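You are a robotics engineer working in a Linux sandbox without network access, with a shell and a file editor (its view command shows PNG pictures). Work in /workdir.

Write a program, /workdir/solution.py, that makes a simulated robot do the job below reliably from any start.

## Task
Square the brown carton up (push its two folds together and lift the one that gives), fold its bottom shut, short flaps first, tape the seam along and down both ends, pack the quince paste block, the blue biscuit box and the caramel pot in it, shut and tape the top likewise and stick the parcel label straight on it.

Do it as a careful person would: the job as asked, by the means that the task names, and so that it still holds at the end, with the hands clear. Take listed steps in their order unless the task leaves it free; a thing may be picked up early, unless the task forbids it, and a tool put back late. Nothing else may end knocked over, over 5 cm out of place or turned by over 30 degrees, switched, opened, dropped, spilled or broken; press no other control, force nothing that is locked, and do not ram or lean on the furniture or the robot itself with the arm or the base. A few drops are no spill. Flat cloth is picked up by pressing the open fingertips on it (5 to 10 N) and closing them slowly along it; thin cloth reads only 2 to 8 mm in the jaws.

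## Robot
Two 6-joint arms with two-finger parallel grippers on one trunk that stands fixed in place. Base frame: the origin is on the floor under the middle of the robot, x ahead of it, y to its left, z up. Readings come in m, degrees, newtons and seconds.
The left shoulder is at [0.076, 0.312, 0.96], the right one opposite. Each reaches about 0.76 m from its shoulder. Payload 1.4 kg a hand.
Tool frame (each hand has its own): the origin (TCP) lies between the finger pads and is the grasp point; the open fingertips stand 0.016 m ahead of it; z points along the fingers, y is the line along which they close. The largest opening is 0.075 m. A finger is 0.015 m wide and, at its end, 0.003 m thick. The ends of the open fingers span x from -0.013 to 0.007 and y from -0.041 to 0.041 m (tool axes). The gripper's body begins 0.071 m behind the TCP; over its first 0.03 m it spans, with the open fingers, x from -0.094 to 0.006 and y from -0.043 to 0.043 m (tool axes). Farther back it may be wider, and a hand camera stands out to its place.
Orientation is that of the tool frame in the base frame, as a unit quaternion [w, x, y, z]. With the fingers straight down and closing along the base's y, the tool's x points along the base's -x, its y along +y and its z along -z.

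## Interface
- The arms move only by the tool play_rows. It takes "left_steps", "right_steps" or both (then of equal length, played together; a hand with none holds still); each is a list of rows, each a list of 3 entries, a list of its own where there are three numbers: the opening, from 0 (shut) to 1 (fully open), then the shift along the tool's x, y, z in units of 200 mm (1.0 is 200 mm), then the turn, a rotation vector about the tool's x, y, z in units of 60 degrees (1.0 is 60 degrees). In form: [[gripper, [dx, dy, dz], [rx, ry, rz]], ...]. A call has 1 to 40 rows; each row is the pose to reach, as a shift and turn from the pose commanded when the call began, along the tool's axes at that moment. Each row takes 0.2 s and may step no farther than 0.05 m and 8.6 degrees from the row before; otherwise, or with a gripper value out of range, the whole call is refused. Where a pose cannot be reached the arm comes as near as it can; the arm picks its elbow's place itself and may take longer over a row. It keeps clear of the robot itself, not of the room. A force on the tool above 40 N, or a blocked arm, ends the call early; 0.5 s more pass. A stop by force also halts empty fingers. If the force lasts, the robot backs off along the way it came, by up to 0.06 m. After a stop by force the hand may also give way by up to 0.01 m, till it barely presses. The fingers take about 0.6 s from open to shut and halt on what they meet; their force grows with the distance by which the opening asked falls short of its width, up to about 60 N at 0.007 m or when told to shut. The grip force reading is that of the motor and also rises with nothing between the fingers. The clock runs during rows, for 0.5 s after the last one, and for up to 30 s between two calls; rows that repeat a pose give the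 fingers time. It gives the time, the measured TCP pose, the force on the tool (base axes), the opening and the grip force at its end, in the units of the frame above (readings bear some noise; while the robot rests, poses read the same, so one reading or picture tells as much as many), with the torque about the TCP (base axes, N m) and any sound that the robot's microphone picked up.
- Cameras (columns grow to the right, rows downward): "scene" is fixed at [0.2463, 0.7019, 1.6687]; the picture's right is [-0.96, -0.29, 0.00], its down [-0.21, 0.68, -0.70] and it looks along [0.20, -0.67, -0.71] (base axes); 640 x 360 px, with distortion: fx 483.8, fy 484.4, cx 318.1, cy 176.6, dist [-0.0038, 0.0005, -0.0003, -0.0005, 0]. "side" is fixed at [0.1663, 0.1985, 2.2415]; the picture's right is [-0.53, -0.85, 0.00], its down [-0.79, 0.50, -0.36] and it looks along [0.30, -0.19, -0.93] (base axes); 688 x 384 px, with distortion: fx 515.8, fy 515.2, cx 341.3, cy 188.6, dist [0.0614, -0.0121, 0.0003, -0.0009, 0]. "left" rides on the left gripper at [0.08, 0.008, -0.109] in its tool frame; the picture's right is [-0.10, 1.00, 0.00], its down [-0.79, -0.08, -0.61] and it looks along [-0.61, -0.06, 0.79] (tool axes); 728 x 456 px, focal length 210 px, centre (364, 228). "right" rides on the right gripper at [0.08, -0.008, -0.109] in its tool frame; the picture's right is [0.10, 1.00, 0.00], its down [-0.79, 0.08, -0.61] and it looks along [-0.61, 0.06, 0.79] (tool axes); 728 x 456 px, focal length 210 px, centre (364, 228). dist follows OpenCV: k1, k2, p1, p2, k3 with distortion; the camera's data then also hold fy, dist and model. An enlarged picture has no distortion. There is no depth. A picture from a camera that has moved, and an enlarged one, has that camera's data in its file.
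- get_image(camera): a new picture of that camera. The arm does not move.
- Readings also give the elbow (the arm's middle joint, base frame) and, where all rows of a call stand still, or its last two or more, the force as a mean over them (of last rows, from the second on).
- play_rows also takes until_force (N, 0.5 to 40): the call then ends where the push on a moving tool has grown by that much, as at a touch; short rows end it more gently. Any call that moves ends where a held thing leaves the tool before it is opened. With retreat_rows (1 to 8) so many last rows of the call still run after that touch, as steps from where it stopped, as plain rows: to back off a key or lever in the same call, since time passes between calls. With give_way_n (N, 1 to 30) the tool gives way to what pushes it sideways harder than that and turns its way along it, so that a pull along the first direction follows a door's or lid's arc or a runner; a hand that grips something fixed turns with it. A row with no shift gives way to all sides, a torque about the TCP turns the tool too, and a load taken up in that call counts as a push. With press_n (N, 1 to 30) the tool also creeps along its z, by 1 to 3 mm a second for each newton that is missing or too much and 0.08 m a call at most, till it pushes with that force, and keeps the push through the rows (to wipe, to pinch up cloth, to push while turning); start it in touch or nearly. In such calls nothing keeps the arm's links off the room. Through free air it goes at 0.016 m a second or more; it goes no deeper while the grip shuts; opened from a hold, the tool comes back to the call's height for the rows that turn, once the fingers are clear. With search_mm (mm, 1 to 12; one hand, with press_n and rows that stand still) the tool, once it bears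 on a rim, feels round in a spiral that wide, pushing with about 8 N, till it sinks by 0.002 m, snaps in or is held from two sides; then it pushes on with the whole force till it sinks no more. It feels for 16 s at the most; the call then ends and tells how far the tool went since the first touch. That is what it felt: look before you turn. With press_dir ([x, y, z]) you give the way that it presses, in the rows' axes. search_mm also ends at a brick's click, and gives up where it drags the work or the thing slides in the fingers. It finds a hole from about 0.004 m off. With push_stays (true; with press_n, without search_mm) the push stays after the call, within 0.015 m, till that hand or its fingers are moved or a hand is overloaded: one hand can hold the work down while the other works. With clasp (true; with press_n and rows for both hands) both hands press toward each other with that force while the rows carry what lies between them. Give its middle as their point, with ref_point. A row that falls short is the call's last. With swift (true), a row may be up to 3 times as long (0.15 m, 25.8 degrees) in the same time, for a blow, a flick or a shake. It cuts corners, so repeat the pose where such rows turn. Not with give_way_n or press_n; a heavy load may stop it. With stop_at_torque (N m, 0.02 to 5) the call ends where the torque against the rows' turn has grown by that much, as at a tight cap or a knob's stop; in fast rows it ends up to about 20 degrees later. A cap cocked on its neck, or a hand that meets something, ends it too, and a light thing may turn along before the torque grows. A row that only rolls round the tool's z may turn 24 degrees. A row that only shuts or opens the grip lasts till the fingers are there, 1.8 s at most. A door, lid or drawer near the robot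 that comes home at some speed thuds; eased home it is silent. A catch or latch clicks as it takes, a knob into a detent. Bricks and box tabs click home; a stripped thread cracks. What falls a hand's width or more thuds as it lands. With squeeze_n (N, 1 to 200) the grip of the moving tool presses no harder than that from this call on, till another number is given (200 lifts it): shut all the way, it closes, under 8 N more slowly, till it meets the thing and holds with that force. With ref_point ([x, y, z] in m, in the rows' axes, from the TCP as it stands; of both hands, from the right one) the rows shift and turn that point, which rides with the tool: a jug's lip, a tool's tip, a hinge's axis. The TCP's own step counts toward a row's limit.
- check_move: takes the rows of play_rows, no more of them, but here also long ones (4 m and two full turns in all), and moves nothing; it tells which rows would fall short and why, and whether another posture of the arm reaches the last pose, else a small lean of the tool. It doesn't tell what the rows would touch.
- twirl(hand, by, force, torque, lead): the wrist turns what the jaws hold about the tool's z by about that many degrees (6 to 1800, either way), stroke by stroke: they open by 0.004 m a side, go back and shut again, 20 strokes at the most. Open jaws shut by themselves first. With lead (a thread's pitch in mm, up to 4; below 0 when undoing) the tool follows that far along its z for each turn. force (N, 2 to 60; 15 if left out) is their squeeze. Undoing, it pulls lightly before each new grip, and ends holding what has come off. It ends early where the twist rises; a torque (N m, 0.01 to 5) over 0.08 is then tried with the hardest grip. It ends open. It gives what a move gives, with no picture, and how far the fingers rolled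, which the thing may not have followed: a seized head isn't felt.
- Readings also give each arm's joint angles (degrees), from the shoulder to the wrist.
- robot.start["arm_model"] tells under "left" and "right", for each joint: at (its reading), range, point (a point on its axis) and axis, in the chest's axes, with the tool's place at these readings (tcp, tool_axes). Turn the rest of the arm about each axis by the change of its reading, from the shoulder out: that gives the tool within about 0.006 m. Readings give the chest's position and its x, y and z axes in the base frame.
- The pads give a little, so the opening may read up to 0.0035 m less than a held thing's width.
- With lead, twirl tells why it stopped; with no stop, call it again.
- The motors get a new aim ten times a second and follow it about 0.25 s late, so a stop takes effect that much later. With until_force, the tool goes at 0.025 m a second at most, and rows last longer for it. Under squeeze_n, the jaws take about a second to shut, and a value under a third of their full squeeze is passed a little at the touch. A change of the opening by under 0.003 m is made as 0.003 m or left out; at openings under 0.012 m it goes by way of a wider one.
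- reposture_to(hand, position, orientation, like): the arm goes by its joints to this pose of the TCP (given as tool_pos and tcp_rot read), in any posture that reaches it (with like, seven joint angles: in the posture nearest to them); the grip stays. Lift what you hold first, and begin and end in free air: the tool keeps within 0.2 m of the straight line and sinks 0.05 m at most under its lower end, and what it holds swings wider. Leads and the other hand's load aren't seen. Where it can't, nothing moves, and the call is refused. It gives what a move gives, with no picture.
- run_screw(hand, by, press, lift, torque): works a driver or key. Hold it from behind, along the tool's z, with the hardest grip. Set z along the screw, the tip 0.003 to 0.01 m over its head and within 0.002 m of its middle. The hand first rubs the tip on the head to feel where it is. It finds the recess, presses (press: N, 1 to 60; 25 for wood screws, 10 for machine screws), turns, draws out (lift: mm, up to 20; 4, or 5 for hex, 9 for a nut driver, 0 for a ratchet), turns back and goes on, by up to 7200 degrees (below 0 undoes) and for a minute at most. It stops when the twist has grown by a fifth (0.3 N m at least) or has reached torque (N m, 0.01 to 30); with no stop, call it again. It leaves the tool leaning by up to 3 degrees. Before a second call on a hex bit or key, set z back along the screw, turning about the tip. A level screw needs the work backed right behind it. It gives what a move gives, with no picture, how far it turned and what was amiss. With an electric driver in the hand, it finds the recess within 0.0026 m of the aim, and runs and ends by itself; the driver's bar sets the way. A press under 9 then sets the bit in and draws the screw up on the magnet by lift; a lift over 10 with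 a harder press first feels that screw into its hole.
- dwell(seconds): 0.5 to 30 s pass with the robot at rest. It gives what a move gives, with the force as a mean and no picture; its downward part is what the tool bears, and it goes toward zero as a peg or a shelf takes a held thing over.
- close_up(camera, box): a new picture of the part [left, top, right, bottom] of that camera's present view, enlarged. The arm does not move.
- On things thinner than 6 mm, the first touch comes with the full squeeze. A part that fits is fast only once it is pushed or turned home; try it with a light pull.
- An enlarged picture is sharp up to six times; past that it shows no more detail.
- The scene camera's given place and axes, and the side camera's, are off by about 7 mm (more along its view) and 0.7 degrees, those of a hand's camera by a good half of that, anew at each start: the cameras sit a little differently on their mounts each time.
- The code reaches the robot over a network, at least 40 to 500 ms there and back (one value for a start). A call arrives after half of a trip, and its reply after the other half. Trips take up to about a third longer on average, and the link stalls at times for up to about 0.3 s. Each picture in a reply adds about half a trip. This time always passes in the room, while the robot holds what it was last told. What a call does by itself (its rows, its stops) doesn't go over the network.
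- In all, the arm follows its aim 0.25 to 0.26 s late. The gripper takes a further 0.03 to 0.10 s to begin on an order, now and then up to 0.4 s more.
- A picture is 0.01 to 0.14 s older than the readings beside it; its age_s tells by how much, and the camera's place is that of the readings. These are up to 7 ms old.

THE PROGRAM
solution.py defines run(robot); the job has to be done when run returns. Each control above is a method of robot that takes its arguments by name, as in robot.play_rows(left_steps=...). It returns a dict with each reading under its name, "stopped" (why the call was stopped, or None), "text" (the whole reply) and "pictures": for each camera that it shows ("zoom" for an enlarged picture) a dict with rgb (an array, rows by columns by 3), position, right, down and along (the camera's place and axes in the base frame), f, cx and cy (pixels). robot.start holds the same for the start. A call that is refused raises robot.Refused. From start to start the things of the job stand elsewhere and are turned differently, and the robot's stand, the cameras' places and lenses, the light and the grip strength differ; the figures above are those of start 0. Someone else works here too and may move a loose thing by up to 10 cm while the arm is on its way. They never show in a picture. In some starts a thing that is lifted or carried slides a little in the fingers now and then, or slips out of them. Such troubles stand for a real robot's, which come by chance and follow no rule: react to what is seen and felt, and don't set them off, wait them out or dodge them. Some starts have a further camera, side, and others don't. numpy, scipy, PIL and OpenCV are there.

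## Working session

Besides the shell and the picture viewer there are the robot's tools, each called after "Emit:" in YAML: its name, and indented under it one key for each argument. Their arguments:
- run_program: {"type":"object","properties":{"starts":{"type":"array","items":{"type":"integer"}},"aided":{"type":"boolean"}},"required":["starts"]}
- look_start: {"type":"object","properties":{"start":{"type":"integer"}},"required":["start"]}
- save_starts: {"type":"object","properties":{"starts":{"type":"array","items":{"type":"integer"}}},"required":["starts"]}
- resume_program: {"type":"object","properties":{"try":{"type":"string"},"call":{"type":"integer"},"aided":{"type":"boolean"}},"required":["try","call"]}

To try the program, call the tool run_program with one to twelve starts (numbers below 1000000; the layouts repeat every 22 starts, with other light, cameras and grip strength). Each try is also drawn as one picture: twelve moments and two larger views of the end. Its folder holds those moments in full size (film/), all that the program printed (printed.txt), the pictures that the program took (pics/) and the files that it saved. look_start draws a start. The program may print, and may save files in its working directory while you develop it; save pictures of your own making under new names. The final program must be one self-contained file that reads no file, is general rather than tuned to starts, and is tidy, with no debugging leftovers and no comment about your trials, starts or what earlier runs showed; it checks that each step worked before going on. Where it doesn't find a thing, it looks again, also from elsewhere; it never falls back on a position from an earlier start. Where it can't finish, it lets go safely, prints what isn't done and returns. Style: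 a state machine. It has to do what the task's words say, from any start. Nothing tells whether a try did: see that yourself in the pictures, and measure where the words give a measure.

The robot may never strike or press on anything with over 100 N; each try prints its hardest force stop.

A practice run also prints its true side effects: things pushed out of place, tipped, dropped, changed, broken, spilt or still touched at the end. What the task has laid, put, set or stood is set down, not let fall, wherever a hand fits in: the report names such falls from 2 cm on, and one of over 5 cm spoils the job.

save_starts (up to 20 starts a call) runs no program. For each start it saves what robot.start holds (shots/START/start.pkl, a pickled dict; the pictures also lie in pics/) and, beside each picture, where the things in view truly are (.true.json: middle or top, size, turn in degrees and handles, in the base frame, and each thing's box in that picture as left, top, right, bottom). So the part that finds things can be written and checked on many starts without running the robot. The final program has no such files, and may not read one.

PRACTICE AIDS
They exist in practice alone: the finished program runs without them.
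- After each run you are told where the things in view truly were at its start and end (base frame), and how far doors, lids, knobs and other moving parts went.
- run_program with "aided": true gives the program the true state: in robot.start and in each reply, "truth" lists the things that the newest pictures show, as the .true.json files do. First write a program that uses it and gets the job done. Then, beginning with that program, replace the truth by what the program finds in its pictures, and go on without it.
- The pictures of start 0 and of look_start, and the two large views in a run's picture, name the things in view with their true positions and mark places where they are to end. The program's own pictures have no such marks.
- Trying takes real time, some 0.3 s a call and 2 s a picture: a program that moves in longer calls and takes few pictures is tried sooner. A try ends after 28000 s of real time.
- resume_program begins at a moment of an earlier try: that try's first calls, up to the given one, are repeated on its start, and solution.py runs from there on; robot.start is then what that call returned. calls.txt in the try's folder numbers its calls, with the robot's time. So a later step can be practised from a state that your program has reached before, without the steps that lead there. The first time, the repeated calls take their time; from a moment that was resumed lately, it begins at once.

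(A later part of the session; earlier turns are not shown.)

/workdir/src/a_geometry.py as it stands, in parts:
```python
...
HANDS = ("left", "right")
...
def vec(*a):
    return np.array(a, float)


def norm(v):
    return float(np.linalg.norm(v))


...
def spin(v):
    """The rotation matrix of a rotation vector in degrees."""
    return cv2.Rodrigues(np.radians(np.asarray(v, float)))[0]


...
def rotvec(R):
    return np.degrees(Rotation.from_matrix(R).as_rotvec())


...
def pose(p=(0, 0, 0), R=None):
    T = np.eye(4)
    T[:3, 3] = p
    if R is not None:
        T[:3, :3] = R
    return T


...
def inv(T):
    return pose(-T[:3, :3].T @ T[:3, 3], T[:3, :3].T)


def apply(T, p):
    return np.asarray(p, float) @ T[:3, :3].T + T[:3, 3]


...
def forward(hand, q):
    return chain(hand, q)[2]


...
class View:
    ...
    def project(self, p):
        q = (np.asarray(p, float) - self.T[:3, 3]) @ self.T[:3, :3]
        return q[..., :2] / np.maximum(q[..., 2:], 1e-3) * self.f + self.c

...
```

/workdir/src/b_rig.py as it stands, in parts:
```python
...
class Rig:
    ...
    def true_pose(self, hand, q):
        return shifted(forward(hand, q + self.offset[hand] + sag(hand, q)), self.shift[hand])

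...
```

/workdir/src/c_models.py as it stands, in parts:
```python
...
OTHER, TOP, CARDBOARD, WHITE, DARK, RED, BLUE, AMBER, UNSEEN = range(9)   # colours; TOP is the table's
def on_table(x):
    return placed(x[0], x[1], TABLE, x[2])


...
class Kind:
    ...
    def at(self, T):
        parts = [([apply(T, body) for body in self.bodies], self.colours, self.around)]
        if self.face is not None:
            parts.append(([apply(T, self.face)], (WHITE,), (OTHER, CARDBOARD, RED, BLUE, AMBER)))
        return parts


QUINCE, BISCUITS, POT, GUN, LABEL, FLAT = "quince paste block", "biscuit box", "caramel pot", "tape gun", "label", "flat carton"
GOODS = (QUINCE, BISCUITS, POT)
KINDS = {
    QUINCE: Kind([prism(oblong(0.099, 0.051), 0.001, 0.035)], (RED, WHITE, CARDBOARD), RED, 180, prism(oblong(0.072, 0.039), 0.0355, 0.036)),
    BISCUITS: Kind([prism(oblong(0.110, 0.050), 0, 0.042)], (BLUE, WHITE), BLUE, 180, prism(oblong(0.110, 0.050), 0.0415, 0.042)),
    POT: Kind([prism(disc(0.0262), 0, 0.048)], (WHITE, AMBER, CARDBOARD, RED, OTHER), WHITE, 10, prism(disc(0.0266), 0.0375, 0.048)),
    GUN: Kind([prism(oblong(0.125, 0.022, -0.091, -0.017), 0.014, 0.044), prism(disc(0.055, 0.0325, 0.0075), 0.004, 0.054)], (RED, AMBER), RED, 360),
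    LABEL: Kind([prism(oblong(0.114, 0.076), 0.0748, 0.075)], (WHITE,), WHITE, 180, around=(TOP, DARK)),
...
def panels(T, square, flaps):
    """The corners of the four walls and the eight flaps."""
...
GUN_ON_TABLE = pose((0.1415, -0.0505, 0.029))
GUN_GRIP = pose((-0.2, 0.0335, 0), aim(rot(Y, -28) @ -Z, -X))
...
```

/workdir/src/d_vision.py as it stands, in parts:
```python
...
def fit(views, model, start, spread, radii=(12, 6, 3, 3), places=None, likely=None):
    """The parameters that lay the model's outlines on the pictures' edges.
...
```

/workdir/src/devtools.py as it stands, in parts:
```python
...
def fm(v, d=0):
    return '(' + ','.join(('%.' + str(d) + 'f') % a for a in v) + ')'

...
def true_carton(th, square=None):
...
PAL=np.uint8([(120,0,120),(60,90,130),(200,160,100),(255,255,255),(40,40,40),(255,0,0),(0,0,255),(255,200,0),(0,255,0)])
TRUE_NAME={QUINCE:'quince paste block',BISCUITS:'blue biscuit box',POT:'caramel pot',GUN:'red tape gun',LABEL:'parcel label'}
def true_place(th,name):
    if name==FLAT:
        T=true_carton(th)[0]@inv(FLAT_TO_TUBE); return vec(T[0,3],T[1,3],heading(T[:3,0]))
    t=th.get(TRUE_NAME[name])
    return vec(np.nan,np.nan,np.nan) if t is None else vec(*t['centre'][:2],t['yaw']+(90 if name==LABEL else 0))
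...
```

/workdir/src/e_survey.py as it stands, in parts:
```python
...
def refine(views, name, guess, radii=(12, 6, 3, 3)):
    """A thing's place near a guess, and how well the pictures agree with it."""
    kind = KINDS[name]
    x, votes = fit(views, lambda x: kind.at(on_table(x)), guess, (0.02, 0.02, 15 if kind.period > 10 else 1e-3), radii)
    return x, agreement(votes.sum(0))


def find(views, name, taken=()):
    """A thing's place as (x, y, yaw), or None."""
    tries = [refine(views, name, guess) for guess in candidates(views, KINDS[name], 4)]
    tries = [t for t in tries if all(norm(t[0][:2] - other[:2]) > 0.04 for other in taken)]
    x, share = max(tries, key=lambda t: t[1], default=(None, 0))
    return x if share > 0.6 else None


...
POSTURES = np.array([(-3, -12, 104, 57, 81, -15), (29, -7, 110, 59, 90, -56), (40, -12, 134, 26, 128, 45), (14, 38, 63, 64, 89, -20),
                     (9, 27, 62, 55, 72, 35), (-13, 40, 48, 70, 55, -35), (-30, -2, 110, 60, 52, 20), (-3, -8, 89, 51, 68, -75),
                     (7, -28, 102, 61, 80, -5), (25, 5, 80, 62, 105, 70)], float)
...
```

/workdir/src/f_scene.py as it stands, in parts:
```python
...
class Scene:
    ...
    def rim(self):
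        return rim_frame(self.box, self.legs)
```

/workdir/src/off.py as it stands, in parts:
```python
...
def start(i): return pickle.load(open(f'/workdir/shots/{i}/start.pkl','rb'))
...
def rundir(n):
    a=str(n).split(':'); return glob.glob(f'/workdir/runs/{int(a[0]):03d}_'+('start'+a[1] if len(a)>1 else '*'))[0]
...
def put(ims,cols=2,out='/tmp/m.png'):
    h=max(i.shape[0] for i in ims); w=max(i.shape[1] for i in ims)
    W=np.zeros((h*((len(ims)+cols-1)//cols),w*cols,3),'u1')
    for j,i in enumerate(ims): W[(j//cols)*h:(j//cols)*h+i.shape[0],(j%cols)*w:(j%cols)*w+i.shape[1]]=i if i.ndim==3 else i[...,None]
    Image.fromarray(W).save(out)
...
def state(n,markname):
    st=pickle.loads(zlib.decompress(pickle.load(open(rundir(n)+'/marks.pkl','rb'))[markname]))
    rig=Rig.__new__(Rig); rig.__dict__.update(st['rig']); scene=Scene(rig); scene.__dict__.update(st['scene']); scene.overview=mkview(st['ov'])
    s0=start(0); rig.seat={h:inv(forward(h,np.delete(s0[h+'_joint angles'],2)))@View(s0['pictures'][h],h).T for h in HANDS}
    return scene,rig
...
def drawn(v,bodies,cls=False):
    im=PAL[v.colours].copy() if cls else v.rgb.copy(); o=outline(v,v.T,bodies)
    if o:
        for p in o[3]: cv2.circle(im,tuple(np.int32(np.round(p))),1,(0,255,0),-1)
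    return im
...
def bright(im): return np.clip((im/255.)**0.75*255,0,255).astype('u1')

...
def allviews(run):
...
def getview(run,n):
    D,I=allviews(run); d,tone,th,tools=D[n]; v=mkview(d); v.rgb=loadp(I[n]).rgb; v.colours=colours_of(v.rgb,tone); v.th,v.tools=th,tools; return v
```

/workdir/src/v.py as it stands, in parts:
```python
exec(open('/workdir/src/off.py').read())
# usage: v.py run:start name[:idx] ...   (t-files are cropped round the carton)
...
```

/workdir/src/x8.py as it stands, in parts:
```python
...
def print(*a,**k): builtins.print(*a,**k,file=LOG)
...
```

View /tmp/m.png

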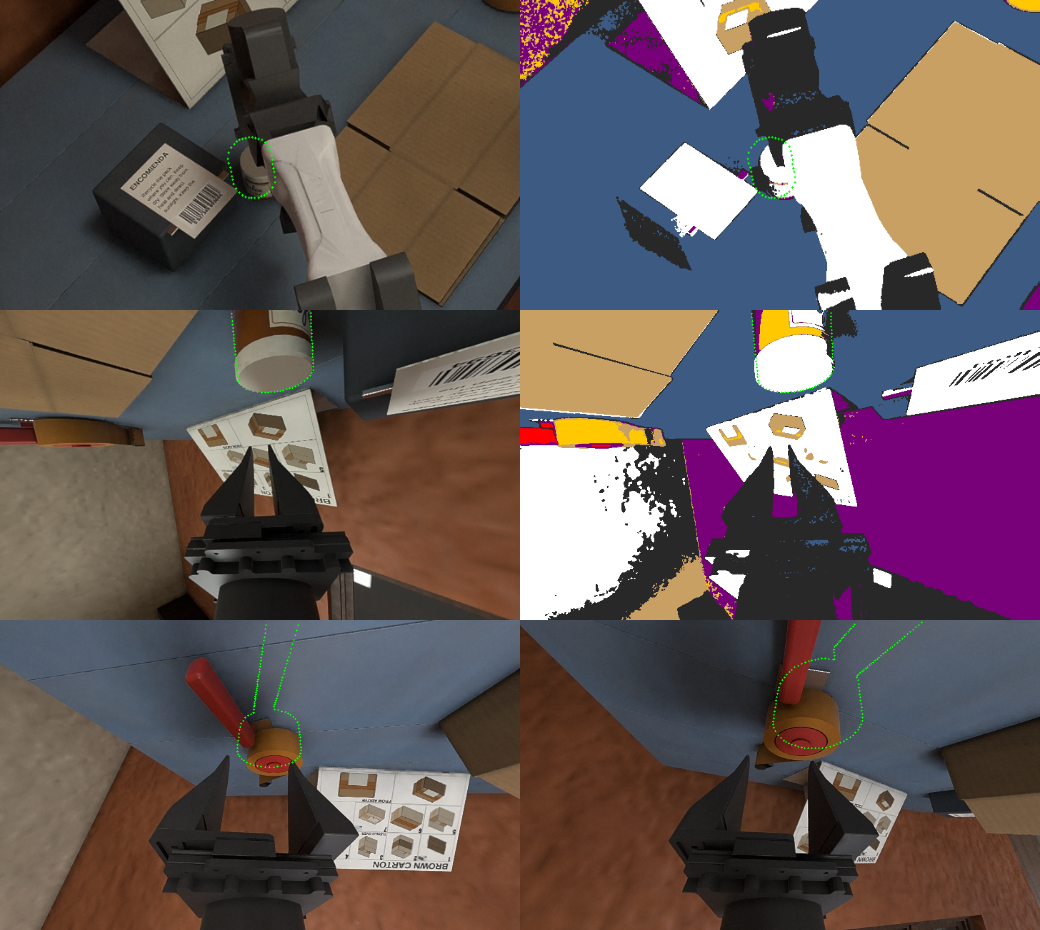

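```bash
cd /workdir/src; cat j_tape.py; sed -n '/MARK stand/,/MARK turn/p' ../runs/090_start7/log.txt | cut -c1-250; cat > /tmp/a.py <<'E'
exec(open('/workdir/src/off.py').read())
run='90:7'; D,I=allviews(run); ims=[]
for n in (579,582,580):
    v=getview(run,n); c=v.project((.53,-.54,.77)); h=60 if n!=580 else 110
    ims.append(cv2.resize(bright(cv2.getRectSubPix(v.rgb,(2*h,2*h),tuple(map(float,c)))),(360,360),interpolation=cv2.INTER_CUBIC))
put(ims,3)
last=None
for n in D:
    t=D[n][2].get('red tape gun')
    if t and (last is None or norm(np.array(t['centre'])-last)>.002): last=np.array(t['centre']); print(n,t['centre'],t['yaw'],t['tilt'])
E
python3 /tmp/a.py
```

```text
# ================================================================ taping

RIDING = ROLLER + CARD / 2
GUN_BALLS = vec((0, 0, 0, 0.03), (-0.014, 0.02, 0, 0.028), (-0.109, 0.058, 0, 0.06))


def over_seam(x, y, z, toward_heading, pitch):
    return at_point((x, y, z), aim(toward(toward_heading, pitch), -Z), STRAIGHT_EDGE)


def taping_spot(scene):
    """Where both hands can work on the carton, clear of the feeder and well on the table.

    Only at one distance and bearing from its shoulder can the right arm lead the gun from the far wall to the near one."""
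    rig, blocks = scene.rig, scene.obstacles(GUN)
    distance, bearing = (0.39, -28) if scene.legs else (0.445, -26)

    def spot(azimuth):
        return vec(*(arm_base("right") + distance * toward(azimuth))[:2], azimuth + bearing)

    def merit(x):
        W = rim_frame(x, scene.legs)
        left = rig.comfort("left", W @ on_left_flap(90), W @ over_seam(-0.055, 0, 0, -12, 50))
        gap = min(clearance(W @ gun_at(0.14, -0.045, 80), GUN_BALLS, blocks),
                  *(clearance(T, CARTON_BALLS, blocks) - 0.01 for T in slide_way(scene, x)))
        return min(10, 9 + left / 3, 200 * (scene.support(x) - 0.075), 400 * gap) - abs(x[1] + 0.18)
    x = max(map(spot, range(0, 37, 2)), key=merit)
    print('   spot', fm(x, 2), '%.1f' % merit(x))
    return x


class Gun:
    """The tape gun in the right hand; moves put its roller at (x, z) over the seam, with the handle at a rise."""

    def __init__(self, scene):
        self.scene, self.rig = scene, scene.rig
        self.mending = min(scene.box[[4, 6]]) > 70      # some tape is on already, and the roller makes no sound on that
        self.grip, self.bias, self.W = GUN_GRIP, np.zeros(3), scene.rim()

    def fetch(self):
        rig = self.rig
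        S, self.grip = take(self.scene, "right", GUN, lambda place: (on_table(place), GUN_ON_TABLE @ GUN_GRIP), 0.022, 200)
        if self.scene.gun_home is None:
            self.scene.gun_home = self.scene.places[GUN]
        held = inv(S @ GUN_ON_TABLE) @ rig.tool("right")
        self.grip = pose((held[0, 3], GUN_GRIP[1, 3], held[2, 3]), aim(held[:3, 2] * (1, 0, 1), -X))
        self.scene.put_back["right"] = self.put_back
        rig.load["right"] = (4.5 * Z, apply(inv(self.grip), (-0.115, 0.05, 0)))
        rig.move("right", *[rig.order("right", shifted(S @ GUN_ON_TABLE @ held, up * Z)) for up in (0.03, 0.1, 0.2)], step=0.02, carrying=True)

    def follow(self):
        """Sees by the handle's end how the gun has slid in the jaws."""
        view, T = self.rig.look("right"), self.rig.tool("right") @ inv(self.grip)
        slid, votes = fit([view], lambda x: [([apply(T, HANDLE_END + x)], (RED,), (OTHER, TOP, WHITE, CARDBOARD, BLUE))],
                          np.zeros(3), (0.015, 0.003, 0.015), (50, 30, 15, 8, 4, 3))
        print(' slid', fm(1000 * slid, 1), votes, end='')
        if agreement(votes[0]) < 0.4 or slid[2] > 0.008:
            raise Trouble("the gun has slipped")
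        self.grip = pose((-slid[0], 0, -min(0, slid[2]))) @ self.grip

    def order(self, x, z, rise, push=(0, 0), aside=0.0):
        T, roller = self.W @ shifted(gun_at(x, z, rise), self.bias + aside * Y) @ self.grip, inv(self.grip)[:3, 3]
        return self.rig.order("right", T, self.W[:3, :3] @ vec(push[0], 0, push[1]), roller, 1.5)

    def roller(self):
        return (inv(self.W) @ self.rig.tool("right") @ inv(self.grip))[:3, 3]

    def to(self, x, z, rise, push=(0, 0), tries=1, step=0.006, **others):
        """Moves the roller and learns from where it gets to; along a push, the carton decides where that is."""
        for _ in range(tries):
            self.rig.go({"right": self.order(x, z, rise, push), **others}, step=step, turn=3, carrying=True)
            off = (vec(x, 0, z) - self.roller()) * (not push[0], 1, not push[1])
            print(' %.0f,%.0f' % (1000 * x, 1000 * z) + fm(1000 * self.roller()) + str(self.rig.heard.count('rip')), end='')
            self.bias = np.clip(self.bias + 0.7 * off, -0.035, 0.035)
            if np.abs(off).max() < 0.004:
                break

    def stick(self, place, direction, forces, **others):
        """Presses harder and harder till the tape is heard to rip off its roll; returns a push that is enough."""
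        before = self.rig.heard.count("rip")
        for force in forces:
            self.to(*place, force * vec(*direction), **others)
            if self.rig.heard.count("rip") > before or self.mending and force >= 4:
                return (force + 1.5) * vec(*direction)
        raise Trouble("the tape doesn't stick")

    def put_back(self):
        rig, scene = self.rig, self.scene
        P = on_table(scene.gun_home) @ GUN_ON_TABLE @ self.grip
        rig.travel(carrying=True, right=rig.order("right", shifted(P, 0.16 * Z)))
        rig.move("right", rig.order("right", shifted(P, 0.02 * Z)), step=0.02)
        rig.load["right"] = scene.put_back["right"] = None
        rig.move("right", shifted(P, -0.002 * Z), step=0.008)
        rig.jaws(right=0.055)
        rig.move("right", shifted(P, 0.05 * Z), rig.eased("right", shifted(P, 0.16 * Z)), step=0.02)
        scene.places[GUN], scene.gun_home = scene.gun_home, None


def hold_seam(scene, force):
    """Presses both long flaps shut with a left fingertip on either side of the seam."""
    rig, W = scene.rig, scene.rim()

    def holding(z, down, ahead=0.0):
        return rig.order("left", W @ over_seam(-0.055, 0, z, -12, 50), ahead * W[:3, 0] - down * Z, STRAIGHT_EDGE)
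    arrive(scene, {"left": 0.066}, left=holding(0.05, 0))
    rig.go(*[{"left": holding(z, down), "width": {"left": width}} for z, down, width in
             ((0.034, 0, 0.06), (0.03, 6, 0.052), (0.022, 12, 0.044), (0.012, 16, 0.036), (0.002, force, 0.03))], step=0.008, turn=4)
    print('   hold', fm(1000 * apply(inv(W) @ rig.tool('left'), STRAIGHT_EDGE)))
    return lambda ahead, z=0.002, down=force: holding(z, down, ahead)


def lay_tape(scene, gun, holding):
    """Rolls the tape up the far wall, along the seam and down the near wall, and cuts it."""
    rig, W, end = scene.rig, scene.rim(), LONG / 2 + CARD + ROLLER
    gun.W, rig.heard = W, []

    def anchor(z, down=0.0, x=0.0, y=0.058, back=0.0):
        return rig.order("left", W @ over_seam(x, y, z, -55, 32), -down * Z - back * W[:3, 0], STRAIGHT_EDGE)

    def roll_top(*places):
        for x in places:
            gun.to(x, RIDING, np.interp(x, (-0.09, 0.04), (45, 76)), (0, -11))
    rig.move("right", gun.order(0.15, 0.03, 64), gun.order(0.14, -0.04, 80), step=0.02)
    gun.follow()
    gun.to(0.13, -0.044, 80, tries=3)
    push = gun.stick((end, -0.044, 80), (-1, 0), (4, 6, 8, 10), left=holding(6))
    gun.to(end, -0.044, 80, push)
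    gun.to(end, -0.03, 80, push, 2)
    gun.W = shifted(gun.W, np.clip(gun.roller()[0] - end, -0.01, 0.01) * W[:3, 0])
    gun.to(end, -0.014, 80, push, 3)
    gun.to(end, -0.012, 80, (-1, 0), step=0.012, left=holding(0))
    gun.to(0.124, 0.022, 78, tries=2)
    gun.to(0.102, 0.022, 76, tries=3)
    roll_top(0.1, 0.08, 0.06, 0.045)
    rig.move("left", holding(0, down=2), holding(0, 0.03, 0), anchor(0.04, x=-0.08, y=0.09), step=0.015)
    rig.move("left", anchor(0.03), anchor(0.002), anchor(0.002, 16), width=0, step=0.015)
    gun.follow()
    roll_top(0.02, -0.01, -0.04, -0.07, -0.088)
    gun.W = shifted(gun.W, np.clip(gun.roller()[2] - RIDING, -0.008, 0.008) * Z)
    gun.bias = vec(-0.003, gun.bias[1] / 2, -0.006)
    gun.to(-0.1, 0.02, 45, step=0.012)
    gun.follow()
    gun.to(-0.129, 0.018, 45)
    gun.to(-0.126, -0.032, 44, tries=2)
    gun.to(-end + 0.002, -0.033, 44, (0.5, 0))
    push = gun.stick((-end, -0.032, 44), (1, 0), (2.5, 4, 5.5, 7, 8.5), left=anchor(0.002, 18, back=3))
    for z, tries in ((-0.026, 2), (-0.016, 3), (-0.035, 1), (-0.05, 2)):
        gun.to(-end, z, 44, push, tries)
    for rise in (52, 58, 64, 70):
        gun.to(-end, -0.05, rise, push)
        if "snap" in rig.heard:
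            break
    rig.go({"right": gun.order(-0.15, -0.04, 55), "left": anchor(0.002)}, {"right": gun.order(-0.14, 0.03, 45), "left": anchor(0.03)},
           {"left": anchor(0.06, x=-0.05, y=0.14)}, step=0.02)
    rig.move("right", gun.order(0, 0.04, 45, aside=-0.15))


def tape_seam(scene):
    """Fetches the gun, tapes the seam while the left hand holds it shut, and puts the gun back."""
    gun = Gun(scene)
    gun.fetch()
    scene.rig.travel(carrying=True, right=gun.order(0.12, 0.03, 50, aside=-0.15))
    gun.follow()
    holding = hold_seam(scene, 14 if gun.mending else 23)
    scene.box[4:] = SHUT
    seen = scene.fit_carton(scene.carton_views(["left"]), scene.box)[0]
    box_err(scene, '   held'); print('   seen', fm((seen - scene.box)[:3] * (1000, 1000, 1)))
    if norm((seen - scene.box)[:2]) > 0.009:
        scene.box[:3] = seen[:3]
    lay_tape(scene, gun, holding)
    print()
    gun.put_back()


def taped(scene, views):
    """Whether the pictures show tape all along the seam and down the near end."""
    W, near = scene.rim(), -LONG / 2 - CARD
    places = [(x, CARD / 2) for x in np.linspace(-0.092, 0.092, 10)] + [(near, z) for z in (-0.012, -0.028)]
    shares = []
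    for x, z in places:
        patch = apply(W, [[(x, y, z) for y in np.linspace(-0.012, 0.012, 7)]])
        facing = [view for view in views if z > 0 or apply(inv(W), view.T[:3, 3])[0] < near - 0.06]
        shares.append(max((np.mean(colour_at(view, view.project(patch)) == AMBER) for view in facing), default=0))
    print('   taped', fm(shares, 1))
    return min(shares) > 0.5
MARK stand122 t194
   confirm (-0,4,-0) 0.68
   box (449,17,90,90,-0,-0,0,-0) e (3,-1,-0,-0,3,-3,-0,3)  a0.91
MARK place136 t218
   confirm (-1,0,-0) 0.81
   box (421,7,90,91,-0,-0,-1,-0) e (3,-0,-0,-0,2,-6,1,3)  a0.91
MARK first_flaps154 t240
   confirm (-2,0,0) 0.62
   shorts (-12,-6)
   box (398,12,93,91,30,82,-1,86) e (2,2,0,0,-0,4,-1,1)  a0.89
MARK place178 t289
   confirm (-1,-0,-0) 0.88
   box (421,13,90,91,30,82,-0,86) e (2,1,0,0,-1,4,-0,3)  a0.90
MARK first_flaps191 t307
   confirm (-1,-1,-1) 0.92
   box (424,12,90,93,50,85,-1,89) e (2,1,0,-0,0,1,-0,-1)  a0.92
MARK second_flap213 t349
   spot (0.43,-0.18,-10.00) 10.0
   confirm (-1,1,0) 0.94
slid (-1,1,5)
   [232 play_rows] stopped in row 9 (left hand): the force on the tool passed its limit at 40 N (the readings are from after the stop)

   at trouble L p(433,-165,945) e(-0,0,0) 0.0d F(1,-1,3) o35.7 | R p(289,-158,1013) e(2,-0,1) 0.6d F(-0,1,0) o13.8
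 T: sq88.1 bb=48 bt=1 fb=73 lb=89 rb=88 p(445,-187,861) x(0.00,-0.00,-1.00) y(0.99,-0.17,0.00)
second_flap: stopped in row 9 (left hand): the force on the tool passed its limit at 40 N (the readings are from after the stop); the commanded pose is now the measured one
   box (445,-190,-11,90,48,86,43,87) e (2,1,-0,0,1,-0,-0,1)  a0.93
MARK tape243 t398
 slid (2.9,1.1,-1.5) [[60. 33.]] R(127,-154,35)T(125,-156,45,48,-0,-0)
   confirm (-1,0,0) 0.85
   hold (-56,-1,7)
   held box (444,-190,-10,90,90,90,90,90) e (3,0,-1,0,-0,0,-0,0)  
   seen (-2,-0,2)
 slid (-0.5,0.9,1.1) [[55. 41.]] R(139,-1,-37)T(159,-0,-31,79,-3,-1)
 130,-44(130,-2,-41)0 120,-44(101,11,-49)0 120,-44(103,10,-42)0 120,-44(103,4,-43)0 120,-44(103,7,-47)0
   at trouble L p(387,-176,933) e(28,-77,130) 25.2d F(-6,3,23) o31.3 | R p(562,-215,1070) e(10,-3,-29) 5.4d F(10,-3,-2) o21.7
 T: sq89.9 bb=90 fb=90 ft=3 lb=90 rb=90 p(444,-190,861) x(0.00,0.00,-1.00) y(0.98,-0.18,0.00)
tape: the tape doesn't stick
   taped (0.0,0.0,0.0,0.0,0.0,0.0,0.0,0.0,0.0,0.0,0.0,0.0)
   box (440,-189,-12,90,52,87,52,87) e (2,3,-1,-0,0,-1,0,-1)  a0.93
MARK tape288 t462
 slid (-3.6,1.8,-0.3) [[63. 19.]] R(121,-153,42)T(122,-157,46,48,0,-0)
   confirm (-0,-2,1) 0.90
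   hold (-59,-1,4)
   held box (440,-186,-12,90,90,90,90,90) e (2,0,-1,-0,-0,0,-0,0)  
   seen (-1,-1,1)
 slid (-5.3,1.5,0.6) [[70. 14.]] R(140,-0,-36)T(158,-2,-42,81,-1,-0)
 130,-44(133,1,-41)0 120,-44(107,4,-46)0 120,-44(105,4,-43)1 120,-44(104,3,-43)1 120,-30(102,6,-31)1 120,-30(103,4,-31)1 120,-14(114,2,-16)1 120,-12(114,-11,-12)1 124,22(125,-9,23)1 124,22(124,-2,28)1 102,22(100,1,20)1   [323 play_rows] heard: snap, 
 100,14(98,-4,15)2 80,14(101,-2,16)2 60,14(66,-1,13)3 45,14(46,-1,12)4 slid (-0.3,1.0,0.6) [[75. 13.]] R(46,-1,12)T(34,-13,14,73,-0,1)
 20,14(17,-1,13)5 -10,14(-12,-2,13)5 -40,14(-42,1,14)6 -70,14(-75,0,12)8 -88,14(-90,0,13)9 -100,20(-102,5,17)9 slid (0.9,1.0,1.8) [[77. 15.]] R(-101,5,16)T(-102,-2,18,44,-1,-0)
 -129,18(-126,2,22)9 -126,-32(-127,1,-32)9 -118,-33(-125,1,-39)9 -120,-32(-123,-1,-33)9 -120,-32(-123,-1,-32)10 -120,-26(-122,0,-28)10 -120,-16(-121,-0,-13)11 -120,-35(-123,1,-30)12 -120,-50(-125,1,-49)13   [348 play_rows] heard: snap
 -120,-50(-124,-1,-56)13
   [352 play_rows] heard: thud
   taped (1.0,1.0,1.0,1.0,1.0,1.0,1.0,1.0,1.0,1.0,1.0,1.0)
   box (440,-188,-11,90,90,90,90,90) e (2,1,-1,-0,-8,1,-7,0)  a0.93
MARK turn361 t583
4 [0.529, -0.53, 0.769] -14.0 0
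255 [0.481, -0.356, 1.093] -11.0 90
258 [0.482, -0.356, 1.097] -11.0 90
267 [0.621, -0.226, 1.029] -8.0 91
274 [0.602, -0.223, 1.016] 22.0 93
290 [0.524, -0.531, 0.769] -14.0 0
299 [0.472, -0.356, 1.096] -11.0 90
310 [0.621, -0.227, 1.017] -10.0 90
329 [0.478, -0.206, 1.076] -14.0 89
337 [0.274, -0.154, 1.065] -12.0 90
573 [0.585, -0.55, 0.769] 14.0 0
```

View /tmp/m.png

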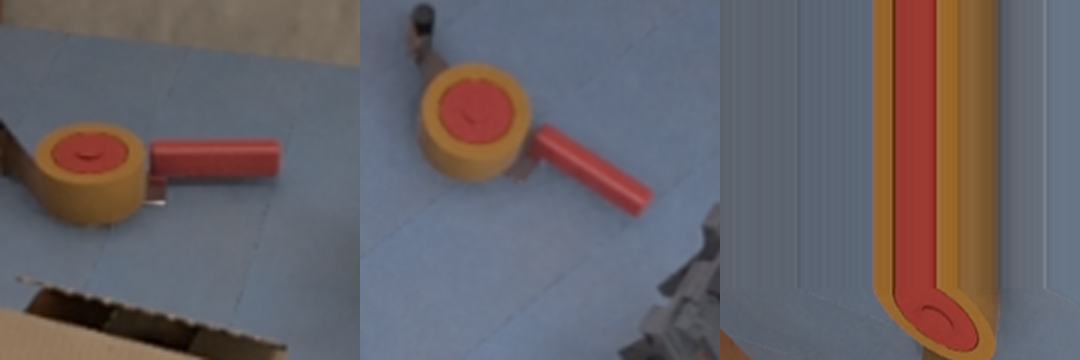

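```bash
cd /workdir/src; sed -n '350,358p' ../runs/090_start7/calls.txt; cat > /tmp/a.py <<'E'
exec(open('/workdir/src/off.py').read())
run='90:7'; D,I=allviews(run); ims=[]
scene,rig=state(run,'tape571')
V=[getview(run,n) for n in (579,580,581,582)]
print(find(V,GUN), [refine([v],GUN,vec(.585,-.555,14)) for v in V])
for n in (573,576,585):
    v=getview(run,n); x,s=refine([v],GUN,vec(.585,-.555,14)); print(n,x,s,find([v],GUN))
ims+=[drawn(v,KINDS[GUN].at(on_table(x))[0][0],c)[:330,100:620] for c in (0,1)]
v=getview(run,267); ims+=[v.rgb[:330,100:620],PAL[v.colours][:330,100:620]]
put(ims)
print(rig.offset['right'],rig.shift['right'],{c:np.median(t,axis=0) for c,t in rig.table_tones.items()})
for r in ('90:7','90:11','90:16','90:19'):
  D,I=allviews(r)
  for n in D:
    t=D[n][2].get('red tape gun')
    if D[n][0]['camera']=='right' and t and t['tilt']>50 and n<340: print(r,n,fm(D[n][0]['joints']))
E
python3 /tmp/a.py
```

```text
350 566.7 s play_rows
351 570.1 s play_rows
352 572.6 s play_rows
353 573.6 s play_rows
354 575.8 s play_rows
355 577.3 s play_rows
356 579.7 s play_rows
357 580.5 s reposture_to
358 583.0 s play_rows
[ 0.5898 -0.5478 13.7583] [(array([ 0.5881, -0.5469, 14.5552]), np.float64(0.75)), (array([ 0.5933, -0.5493, 16.7741]), np.float64(0.6)), (array([ 0.5883, -0.5438, 15.2839]), np.float64(0.6756756756756757)), (array([ 0.5896, -0.5478, 14.1646]), np.float64(0.7333333333333333))]
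573 [ 0.582  -0.5558 13.6073] 0.725 [ 0.5898 -0.5532 13.9577]
576 [ 0.5856 -0.5536 12.4527] 0.37333333333333335 None
585 [ 0.578  -0.5495 16.1794] 0.358695652173913 None
[ 0.0758 -0.9409  0.8647 -9.281   1.6079  0.0624] [-0.0349  0.0044  0.0069] {'scene': array([-0.2169, -0.0912,  4.5266], dtype=float32), 'right': array([-0.2739, -0.1231,  4.5744], dtype=float32), 'left': array([-0.3382, -0.1647,  4.5367], dtype=float32), 'side': array([-0.3273, -0.1267,  4.5348], dtype=float32)}
90:7 255 (-30,27,71,84,19,50)
90:7 267 (-10,57,29,82,26,98)
90:7 299 (-31,25,74,85,18,50)
90:7 310 (-10,58,30,82,26,99)
90:7 329 (-8,18,85,61,29,99)
90:7 337 (3,-49,149,29,39,106)
90:11 208 (-32,20,82,82,20,41)
90:11 218 (-9,44,52,69,28,94)
90:11 234 (-7,11,91,54,31,97)
90:11 242 (4,-60,151,30,41,105)
90:16 202 (-44,23,78,88,20,37)
90:16 215 (-20,44,50,70,26,94)
90:16 231 (-19,11,89,57,29,96)
90:16 239 (-15,-60,148,37,30,101)
90:19 158 (-14,23,76,86,22,46)
90:19 170 (8,52,37,80,29,97)
90:19 187 (10,14,88,58,32,99)
90:19 195 (18,-55,150,32,38,106)
```

View /tmp/m.png

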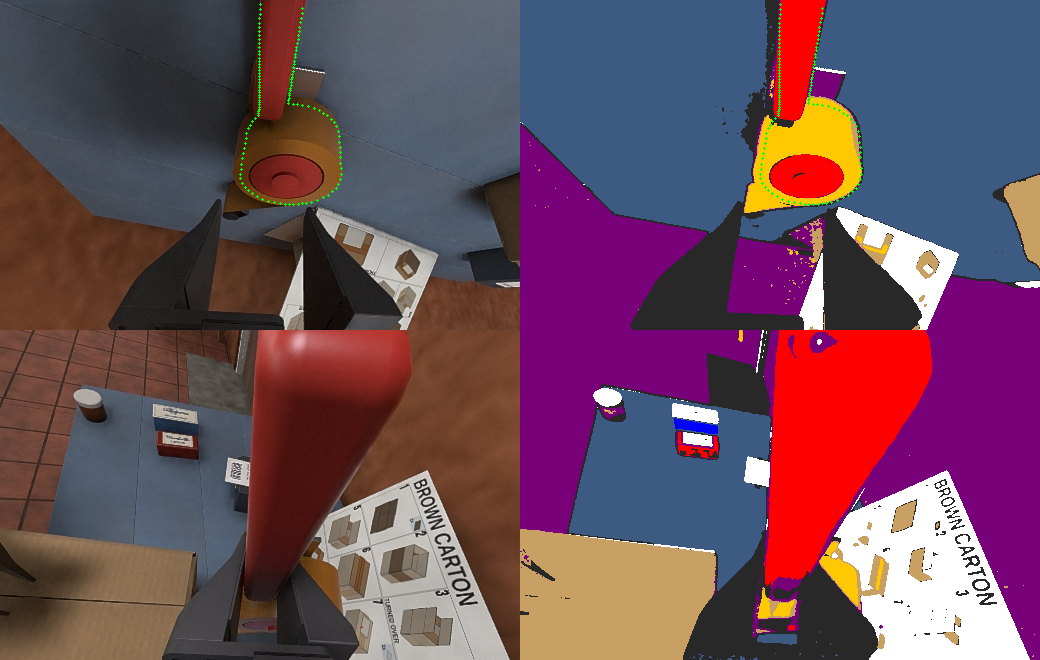

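```bash
cd /workdir/src; grep -n -B1 -A12 "red tape gun'\]\|def true_gun\|Gun.follow" devtools.py | cut -c1-260 | head -40; for r in ../runs/089_* ../runs/090_*; do echo $(basename $r | cut -c10-) $(grep -o 'R([^)]*)T([^)]*)' $r/log.txt | python3 -c "
import sys,re
for l in sys.stdin:
    a=list(map(float,re.findall(r'-?\d+',l))); print('%d,%d,%d/%d,%d'%(a[3]-a[0],a[4]-a[1],a[5]-a[2],a[6],a[7]))"); done
```

```text
162-Rig.view = _vw
163:_follow = Gun.follow
164-def _fl(self):
165-    try: _follow(self)
166-    finally: print(' R' + fm(1000 * self.roller()) + true_roller(self.scene, self.grip))
167:Gun.follow = _fl
15 -3,-3,5/49,0 1,-5,6/79,0 0,-6,5/72,0 -1,-4,1/43,0 -3,-3,4/49,0 -7,-2,6/80,-1 3,-5,5/73,-1 0,-2,1/43,0
6 -4,-3,1/50,1 0,-5,2/79,0 0,-8,2/71,-1 -2,-5,2/43,0 -3,-8,2/49,0 -10,-6,-1/81,0 -1,-6,2/71,0 1,-6,-1/43,0
7
10
11 -5,-2,2/49,0 0,-7,3/80,0 0,-6,2/72,0 0,-3,2/43,0 -4,-2,3/49,0 1,0,5/78,-1 -1,-4,2/71,0 -1,-2,1/44,0
14
16 -1,-4,0/49,1 0,-2,2/79,0 -1,-4,1/72,0 -1,-5,-4/44,1 -1,-6,1/50,0 -6,-5,-1/79,0 0,-5,1/72,0 0,-5,-1/44,0
17 -5,-2,1/49,0 0,-4,3/79,-1 -1,-5,2/72,-2 -1,-3,1/42,0
18 -1,-3,3/49,1 1,-3,4/79,0 0,-6,2/72,0 -1,-4,1/43,0
19 -2,-4,2/49,0 5,-2,-1/80,0 -1,-9,2/71,0 -1,-6,1/43,1 -4,-7,3/49,1 6,2,-2/77,-3 -6,-7,2/72,0 -6,-4,1/43,0
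7 -2,-2,10/48,0 20,1,6/79,-3 1,-4,4/48,0 18,-2,-6/81,-1 -12,-12,2/73,0 -1,-7,2/44,-1
```

```bash
cd /workdir/src; grep -n -A14 "^def true_roller" devtools.py | cut -c1-260; cat > /tmp/a.py <<'E'
exec(open('/workdir/src/off.py').read())
for run in ('90:7','90:19'):
  D,I=allviews(run); mk=[k for k in pickle.load(open(rundir(run)+'/marks.pkl','rb')) if k.startswith('tape')][0]
  scene,rig=state(run,mk); W=scene.rim(); print(fm(rig.offset['right'],1),fm(rotvec(rig.mount['right'][:3,:3]),1),fm(1000*rig.mount['right'][:3,3]))
  for n in D:
    t=D[n][2].get('red tape gun')
    if D[n][0]['camera']=='right' and t and t['tilt']>50 and n<340:
        T=D[n][3]['right']; G=inv(W)@T@inv(GUN_GRIP); G0=inv(W)@rig.true_pose('right',D[n][0]['joints'])@inv(GUN_GRIP)
        c=apply(T@inv(GUN_GRIP)@inv(GUN_ON_TABLE),(0,0,.029))
        print(n,fm(1000*G[:3,3]),fm(1000*G0[:3,3]),'rise %.1f'%math.degrees(math.atan2(-G[2,0],G[0,0])),'lean %.1f yaw %.1f'%(math.degrees(G[2,2]),math.degrees(G[0,2])),'centre err',fm(1000*W[:3,:3].T@(np.array(t['centre'])-c)),t['yaw'],t['tilt'],t.get('foot_top_z'))
E
python3 /tmp/a.py
```

```text
141:def true_roller(scene, G):
142-    rig = scene.rig; rig.robot.fresh = {}; rig.robot.get_image(camera='scene'); th = rig.robot.fresh
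143-    t = th.get('red tape gun'); S0 = rig.tool('right') @ inv(G)
144-    if t is None: return '(?)'
145-    def res(x):
146-        S = S0 @ pose(x[:3], Rotation.from_rotvec(x[3:]).as_matrix())
147-        return np.r_[apply(S, GUN_MIDDLE) - t['centre'], apply(S, GUN_MIDDLE + vec(-0.0934, -0.017, 0)) - t['handles'][0],
148-                     0.001 * (math.degrees(math.acos(S[2, 2])) - t['tilt']), 0.001 * wrap(heading(S[:3, 0]) - t['yaw']) * math.hypot(S[0, 0], S[1, 0]), 0.02 * x[3]]
149-    x = least_squares(res, np.zeros(6)).x
150-    b, z, _ = true_box(th, scene.box[2]); S = inv(placed(b[0], b[1], z, b[2])) @ S0 @ pose(x[:3], Rotation.from_rotvec(x[3:]).as_matrix())
151-    return 'T' + fm([*(1000 * S[:3, 3]), math.degrees(math.atan2(-S[2, 0], S[2, 1])), heading(cross(Z, S[:3, 2])), math.degrees(math.asin(S[2, 2]))])
152-
153-def true_slide(rig, name, T):
154-    t = truth(rig).get(TRUE_NAME[name])
155-    return 'T?' if t is None else 'T' + fm(1000 * (apply(inv(T), t['centre']) - KINDS[name].size[2] / 2 * Z)) + 'tilt%.0f' % t['tilt']
(0.1,-0.9,0.9,-9.3,1.6,0.1) (-0.5,0.0,0.1) (-1,-0,7)
255 (124,-155,38) (125,-154,40) rise 47.5 lean 0.8 yaw -1.7 centre err (-0,-5,5) -11.0 90 [0.936, 1.25]
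267 (139,-3,-34) (140,-1,-32) rise 77.7 lean -0.5 yaw -2.5 centre err (20,3,2) -8.0 91 [0.866, 1.192]
299 (113,-155,39) (114,-153,42) rise 47.7 lean 0.5 yaw -1.8 centre err (1,-7,6) -11.0 90 [0.939, 1.253]
310 (135,-3,-45) (136,-1,-42) rise 79.2 lean -0.3 yaw -2.7 centre err (20,1,1) -10.0 90 [0.856, 1.179]
329 (32,-1,3) (30,-2,0) rise 72.5 lean 1.1 yaw -1.6 centre err (-4,-12,11) -14.0 89 [0.91, 1.241]
337 (-111,9,9) (-109,10,13) rise 44.4 lean 0.3 yaw -1.6 centre err (0,-10,9) -12.0 90 [0.913, 1.217]
(-0.4,-0.4,0.6,-4.9,-1.4,-2.3) (0.1,0.1,0.0) (2,-2,5)
158 (122,-152,34) (123,-150,37) rise 49.0 lean 0.3 yaw 0.1 centre err (-1,-3,3) 6.0 90 [0.932, 1.246]
170 (142,-4,-36) (143,-2,-34) rise 79.5 lean -0.1 yaw -0.2 centre err (7,3,2) 10.0 91 [0.863, 1.188]
187 (44,-2,11) (41,-4,8) rise 71.7 lean 1.1 yaw 0.1 centre err (1,-2,3) 4.0 89 [0.91, 1.241]
195 (-106,2,11) (-104,3,14) rise 44.7 lean -0.1 yaw 0.4 centre err (-1,-1,2) 7.0 91 [0.911, 1.212]
```

```bash
cd /workdir/src; sed -n 40,90p e_survey.py; cat > /tmp/a.py <<'E'
exec(open('/workdir/src/off.py').read())
for run in ['90:%d'%s for s in (7,10,11,14,16,17,18,19)]+['89:6','89:15']+['80:%d'%s for s in (1,2,3,4,5,8,9,12)]:
  try: mk=[k for k in pickle.load(open(rundir(run)+'/marks.pkl','rb'))][0]
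  except Exception: continue
  scene,rig=state(run,mk); s0=start(int(run[3:])); out=[]
  for h in HANDS:
    q=np.delete(s0[h+'_joint angles'],2)
    out+=[fm(rig.offset[h],1),fm(1000*rig.shift[h]),'@0',fm(1000*(rig.true_pose(h,q)-forward(h,q))[:3,3]),'|']
  print(run,*out)
run='90:7'; D,I=allviews(run); scene,rig=state(run,'tape243')
for n in (255,267,329,337):
    q=D[n][0]['joints']; print(n,fm(1000*(rig.true_pose('right',q)-forward('right',q))[:3,3]))
for q in POSTURES: print(fm(1000*(rig.true_pose('right',q)-forward('right',q))[:3,3]),end='')
E
python3 /tmp/a.py
```

```text
        self.x = np.zeros(len(self.spread))

    def unpack(self, x):
        x = x[:len(self.spread)].reshape(-1, 6)
        mount = {c: self.seat[c] @ pose(d[:3] / 1000, spin(d[3:])) @ inv(self.seat[c]) for c, d in zip(self.cameras, x[3:])}
        return dict(zip(HANDS, x[:2])), dict(zip(HANDS, x[2].reshape(2, 3) / 1000)), mount

    def places(self, x):
        offset, shift, mount = self.unpack(x)
        return [(np.eye(4) if q is None else shifted(forward(v.camera, q + offset[v.camera]), shift[v.camera])) @ mount[v.camera] @ v.seat
                for v, q in zip(self.views, self.sagged)]

    def improve(self, things, radii):
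        """Refits everything to the things, {name: place}; returns their new places and the agreement."""
        n = len(self.spread)

        def model(x):
            return [part for name, p in zip(things, x[n:].reshape(-1, 3)) for part in KINDS[name].at(on_table(p))]
        spread = np.concatenate([self.spread] + [(0.05, 0.05, 10 if KINDS[name].period > 10 else 1e-3) for name in things])
        x, votes = fit(self.views, model, np.concatenate([self.x, *things.values()]), spread, radii, self.places, np.r_[np.zeros(n), np.ravel(list(things.values()))])
        self.x = x[:n]
        for view, T in zip(self.views, self.places(x)):
            view.T = T
        return dict(zip(things, x[n:].reshape(-1, 3))), agreement(votes.sum(0))



def calibrate(rig, postures):
    """Looks round from the postures and corrects the rig; returns the views and the places of the things in them."""
    views = []
    for i, q in enumerate(postures):
        rig.travel({h: 0 for h in HANDS}, **{h: rig.true_pose(h, q) for h in HANDS})
        views += [rig.look(camera) for camera in rig.cameras if camera in HANDS or i % 6 == 0]
    for guess in candidates([view for view in views if view.joints is None], KINDS[FLAT]):
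        calibration = Calibration(views)
        places, share = calibration.improve({FLAT: guess}, (40, 30, 20, 10, 5, 3))
        if share > 0.7:
            break
    else:
        raise Trouble("the flat carton is not to be seen")
    for name in (LABEL, GUN, BISCUITS, QUINCE, POT):
        place = find(views, name, places.values())
        if place is not None:
            places[name] = place
    places, _ = calibration.improve(places, (6, 3, 3))
    rig.offset, rig.shift, rig.mount = calibration.unpack(calibration.x)
    rig.cmd = {h: rig.true_pose(h, inverse(h, rig.sent[h])) for h in HANDS}
    return views, places
90:7 (-0.7,-0.4,0.4,0.3,-3.0,-2.3) (7,4,4) @0 (7,-1,2) | (0.1,-0.9,0.9,-9.3,1.6,0.1) (-35,4,7) @0 (-0,12,2) |
90:10 (-0.9,-0.0,0.8,-1.6,-3.1,0.1) (7,4,11) @0 (8,-1,6) | (0.1,-0.5,0.5,3.4,1.3,1.4) (23,-0,2) @0 (10,-10,2) |
90:11 (-0.4,0.1,0.2,0.6,-0.8,-0.8) (5,4,7) @0 (2,2,4) | (0.1,-0.6,0.7,-2.5,-0.1,2.7) (-7,-1,8) @0 (-0,3,4) |
90:14 (0.0,0.3,0.6,4.6,-0.8,3.7) (19,3,9) @0 (0,-12,7) | (0.2,-0.5,0.4,2.4,1.2,-4.0) (10,1,5) @0 (-0,-10,5) |
90:16 (-0.4,-0.3,0.6,2.5,-0.9,0.7) (9,4,5) @0 (-2,10,4) | (0.1,-0.4,0.8,2.9,0.9,-4.0) (12,6,6) @0 (-2,-3,6) |
90:17 (0.3,-0.2,0.3,-0.6,-1.0,-0.8) (6,1,9) @0 (9,-3,5) | (0.7,-0.4,0.9,0.5,3.1,-0.4) (6,-1,7) @0 (4,-9,3) |
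90:18 (-0.1,0.0,0.6,-1.2,-0.8,-2.7) (-3,1,11) @0 (-1,1,5) | (0.2,-0.2,0.5,0.0,0.2,3.1) (-2,-6,7) @0 (-4,-4,4) |
90:19 (0.0,-0.1,0.8,3.2,-0.4,-1.4) (16,-1,5) @0 (-0,3,3) | (-0.4,-0.4,0.6,-4.9,-1.4,-2.3) (-20,-2,8) @0 (-6,8,3) |
89:6 (0.2,-0.2,0.3,-1.5,1.4,-0.1) (-11,1,6) @0 (-9,6,4) | (0.4,-0.6,0.6,1.9,0.3,-1.2) (7,1,5) @0 (-4,-4,5) |
89:15 (0.7,-0.4,0.9,1.0,2.6,1.7) (5,1,8) @0 (-5,-0,6) | (0.3,-0.5,0.6,1.0,0.3,3.5) (4,-2,4) @0 (-3,-2,2) |
80:1 (-0.6,-0.1,0.5,3.3,-1.0,1.9) (10,6,4) @0 (-3,-6,1) | (-0.2,0.3,-0.0,3.4,-1.1,-2.0) (10,5,5) @0 (-2,-5,4) |
80:2 (-0.2,0.1,0.6,2.5,-0.9,2.8) (18,7,6) @0 (6,-1,4) | (-0.2,-0.4,0.8,2.6,-1.2,-0.2) (20,-2,6) @0 (6,-1,5) |
80:3 (0.2,-0.1,0.3,-1.0,1.6,0.9) (1,-2,9) @0 (3,2,6) | (0.6,-0.6,0.3,0.5,1.9,-3.4) (7,3,5) @0 (4,-3,5) |
80:4 (0.7,-0.4,0.5,0.0,2.1,-2.5) (1,-2,8) @0 (-2,2,7) | (0.1,-0.5,0.5,3.0,1.2,-0.6) (11,2,3) @0 (-3,-3,4) |
80:5 (0.3,-0.4,0.5,-4.7,0.4,-0.3) (-19,4,10) @0 (-3,10,6) | (-0.2,-0.5,1.4,0.6,-1.2,0.1) (11,-2,8) @0 (2,0,4) |
80:8 (-0.3,-0.4,0.7,-0.9,-1.9,1.5) (-0,6,9) @0 (2,1,5) | (-1.0,-0.5,0.5,-0.9,-2.6,-1.3) (-2,-2,8) @0 (-2,-0,7) |
80:9 (0.4,0.0,0.2,1.6,1.4,2.3) (4,3,8) @0 (-5,1,7) | (1.1,0.2,0.9,-0.5,3.5,-3.2) (-1,5,13) @0 (-1,-3,7) |
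255 (-24,-3,-4)
267 (-18,1,5)
329 (-19,1,7)
337 (-22,3,19)
(-4,-1,20)(-5,16,16)(-13,18,22)(-1,9,12)(-6,5,20)(-4,-7,13)(-12,-13,4)(-13,-1,31)(-8,3,26)(-8,13,25)
```

```bash
cd /workdir/src; cat > /tmp/a.py <<'E'
exec(open('/workdir/src/off.py').read())
run='90:7'; D,I=allviews(run); scene,rig=state(run,'tape243')
th={}
for n in D:
    th.update(D[n][2])
    d=D[n][0]
    if d['camera']=='right' and (n<37 or n in(255,267,299,310,329,337,573,576,585,594)):
        v=getview(run,n); T0=rig.true_pose('right',v.joints)@rig.mount['right']@v.seat
        t=th['red tape gun']; g=vec(*t['centre'][:2],t['yaw'])
        things=[p for k in (*GOODS,LABEL) for p in KINDS[k].at(on_table(true_place(th,k)))] if n<500 else []
        if t['tilt']<5: things+=KINDS[GUN].at(on_table(g))
        C,sq,fl=true_carton(th); things+=[(panels(C,sq,fl),(CARDBOARD,),(TOP,))]
        pl=lambda x:[pose(T0[:3,3]+x[:3]/1000,spin(x[3:])@T0[:3,:3])]
        x,votes=fit([v],lambda x:things,np.zeros(6),(40,40,40,1,1,1),(20,12,6,3,3),pl)
        print(n,fm(v.joints),fm(1000*v.seat[:3,3]),fm(x[:3]),fm(x[3:],1),votes.sum(0))
E
python3 /tmp/a.py
```

```text
5 (-3,-12,104,57,81,-15) (80,-8,-110) (-3,-5,-2) (0.4,-0.2,0.4) [294.   8.]
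9 (29,-7,110,59,90,-56) (79,-8,-109) (-1,-7,-0) (0.6,0.0,0.5) [207.   6.]
12 (40,-12,134,26,128,45) (80,-8,-109) (-4,-6,1) (0.3,-0.0,0.4) [396.   5.]
15 (14,38,63,64,89,-20) (80,-8,-110) (7,-1,0) (-0.1,0.3,0.5) [164.   3.]
18 (9,27,62,55,72,35) (80,-8,-109) (8,7,-8) (-0.1,0.0,0.1) [42.  0.]
21 (-13,40,48,70,55,-35) (80,-9,-110) (9,-2,-2) (0.1,0.3,0.3) [145.   2.]
25 (-30,-1,109,60,52,20) (80,-8,-110) (-2,-3,-0) (0.4,0.1,0.5) [244.   3.]
29 (-3,-8,89,51,68,-75) (80,-8,-110) (-4,-11,6) (0.1,-0.2,0.3) [204.  11.]
32 (7,-28,102,60,80,-5) (79,-8,-109) (-5,-6,2) (0.3,-0.1,0.0) [155.   1.]
35 (25,5,81,62,105,70) (80,-8,-110) (-3,-2,1) (-0.0,-0.0,0.3) [238.   0.]
255 (-30,27,71,84,19,50) (80,-8,-107) (10,-9,-4) (1.0,0.6,1.2) [256.   2.]
267 (-10,57,29,82,26,98) (80,-8,-109) (25,-1,-10) (0.3,0.7,1.1) [217.  17.]
299 (-31,25,74,85,18,50) (79,-8,-109) (11,-9,-4) (1.0,0.5,1.3) [262.   0.]
310 (-10,58,30,82,26,99) (80,-8,-110) (25,-2,-10) (0.2,0.7,1.0) [202.  28.]
329 (-8,18,85,61,29,99) (80,-8,-110) (1,-11,-1) (1.0,-0.3,0.6) [117.   8.]
337 (3,-49,149,29,39,106) (79,-8,-110) (4,-6,5) (-0.3,0.2,0.4) [106.   7.]
573 (-30,40,76,45,81,-14) (80,-8,-109) (6,4,1) (0.0,0.7,0.2) [63.  8.]
576 (-32,66,29,68,69,-41) (80,-8,-110) (12,4,-4) (-0.2,0.3,0.6) [113.  63.]
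585 (-32,66,28,69,69,-41) (80,-8,-109) (13,4,-2) (-0.2,0.7,0.7) [121.  61.]
594 (-32,65,30,67,69,-41) (80,-8,-109) (11,4,-2) (-0.2,0.9,0.8) [120.  65.]
```

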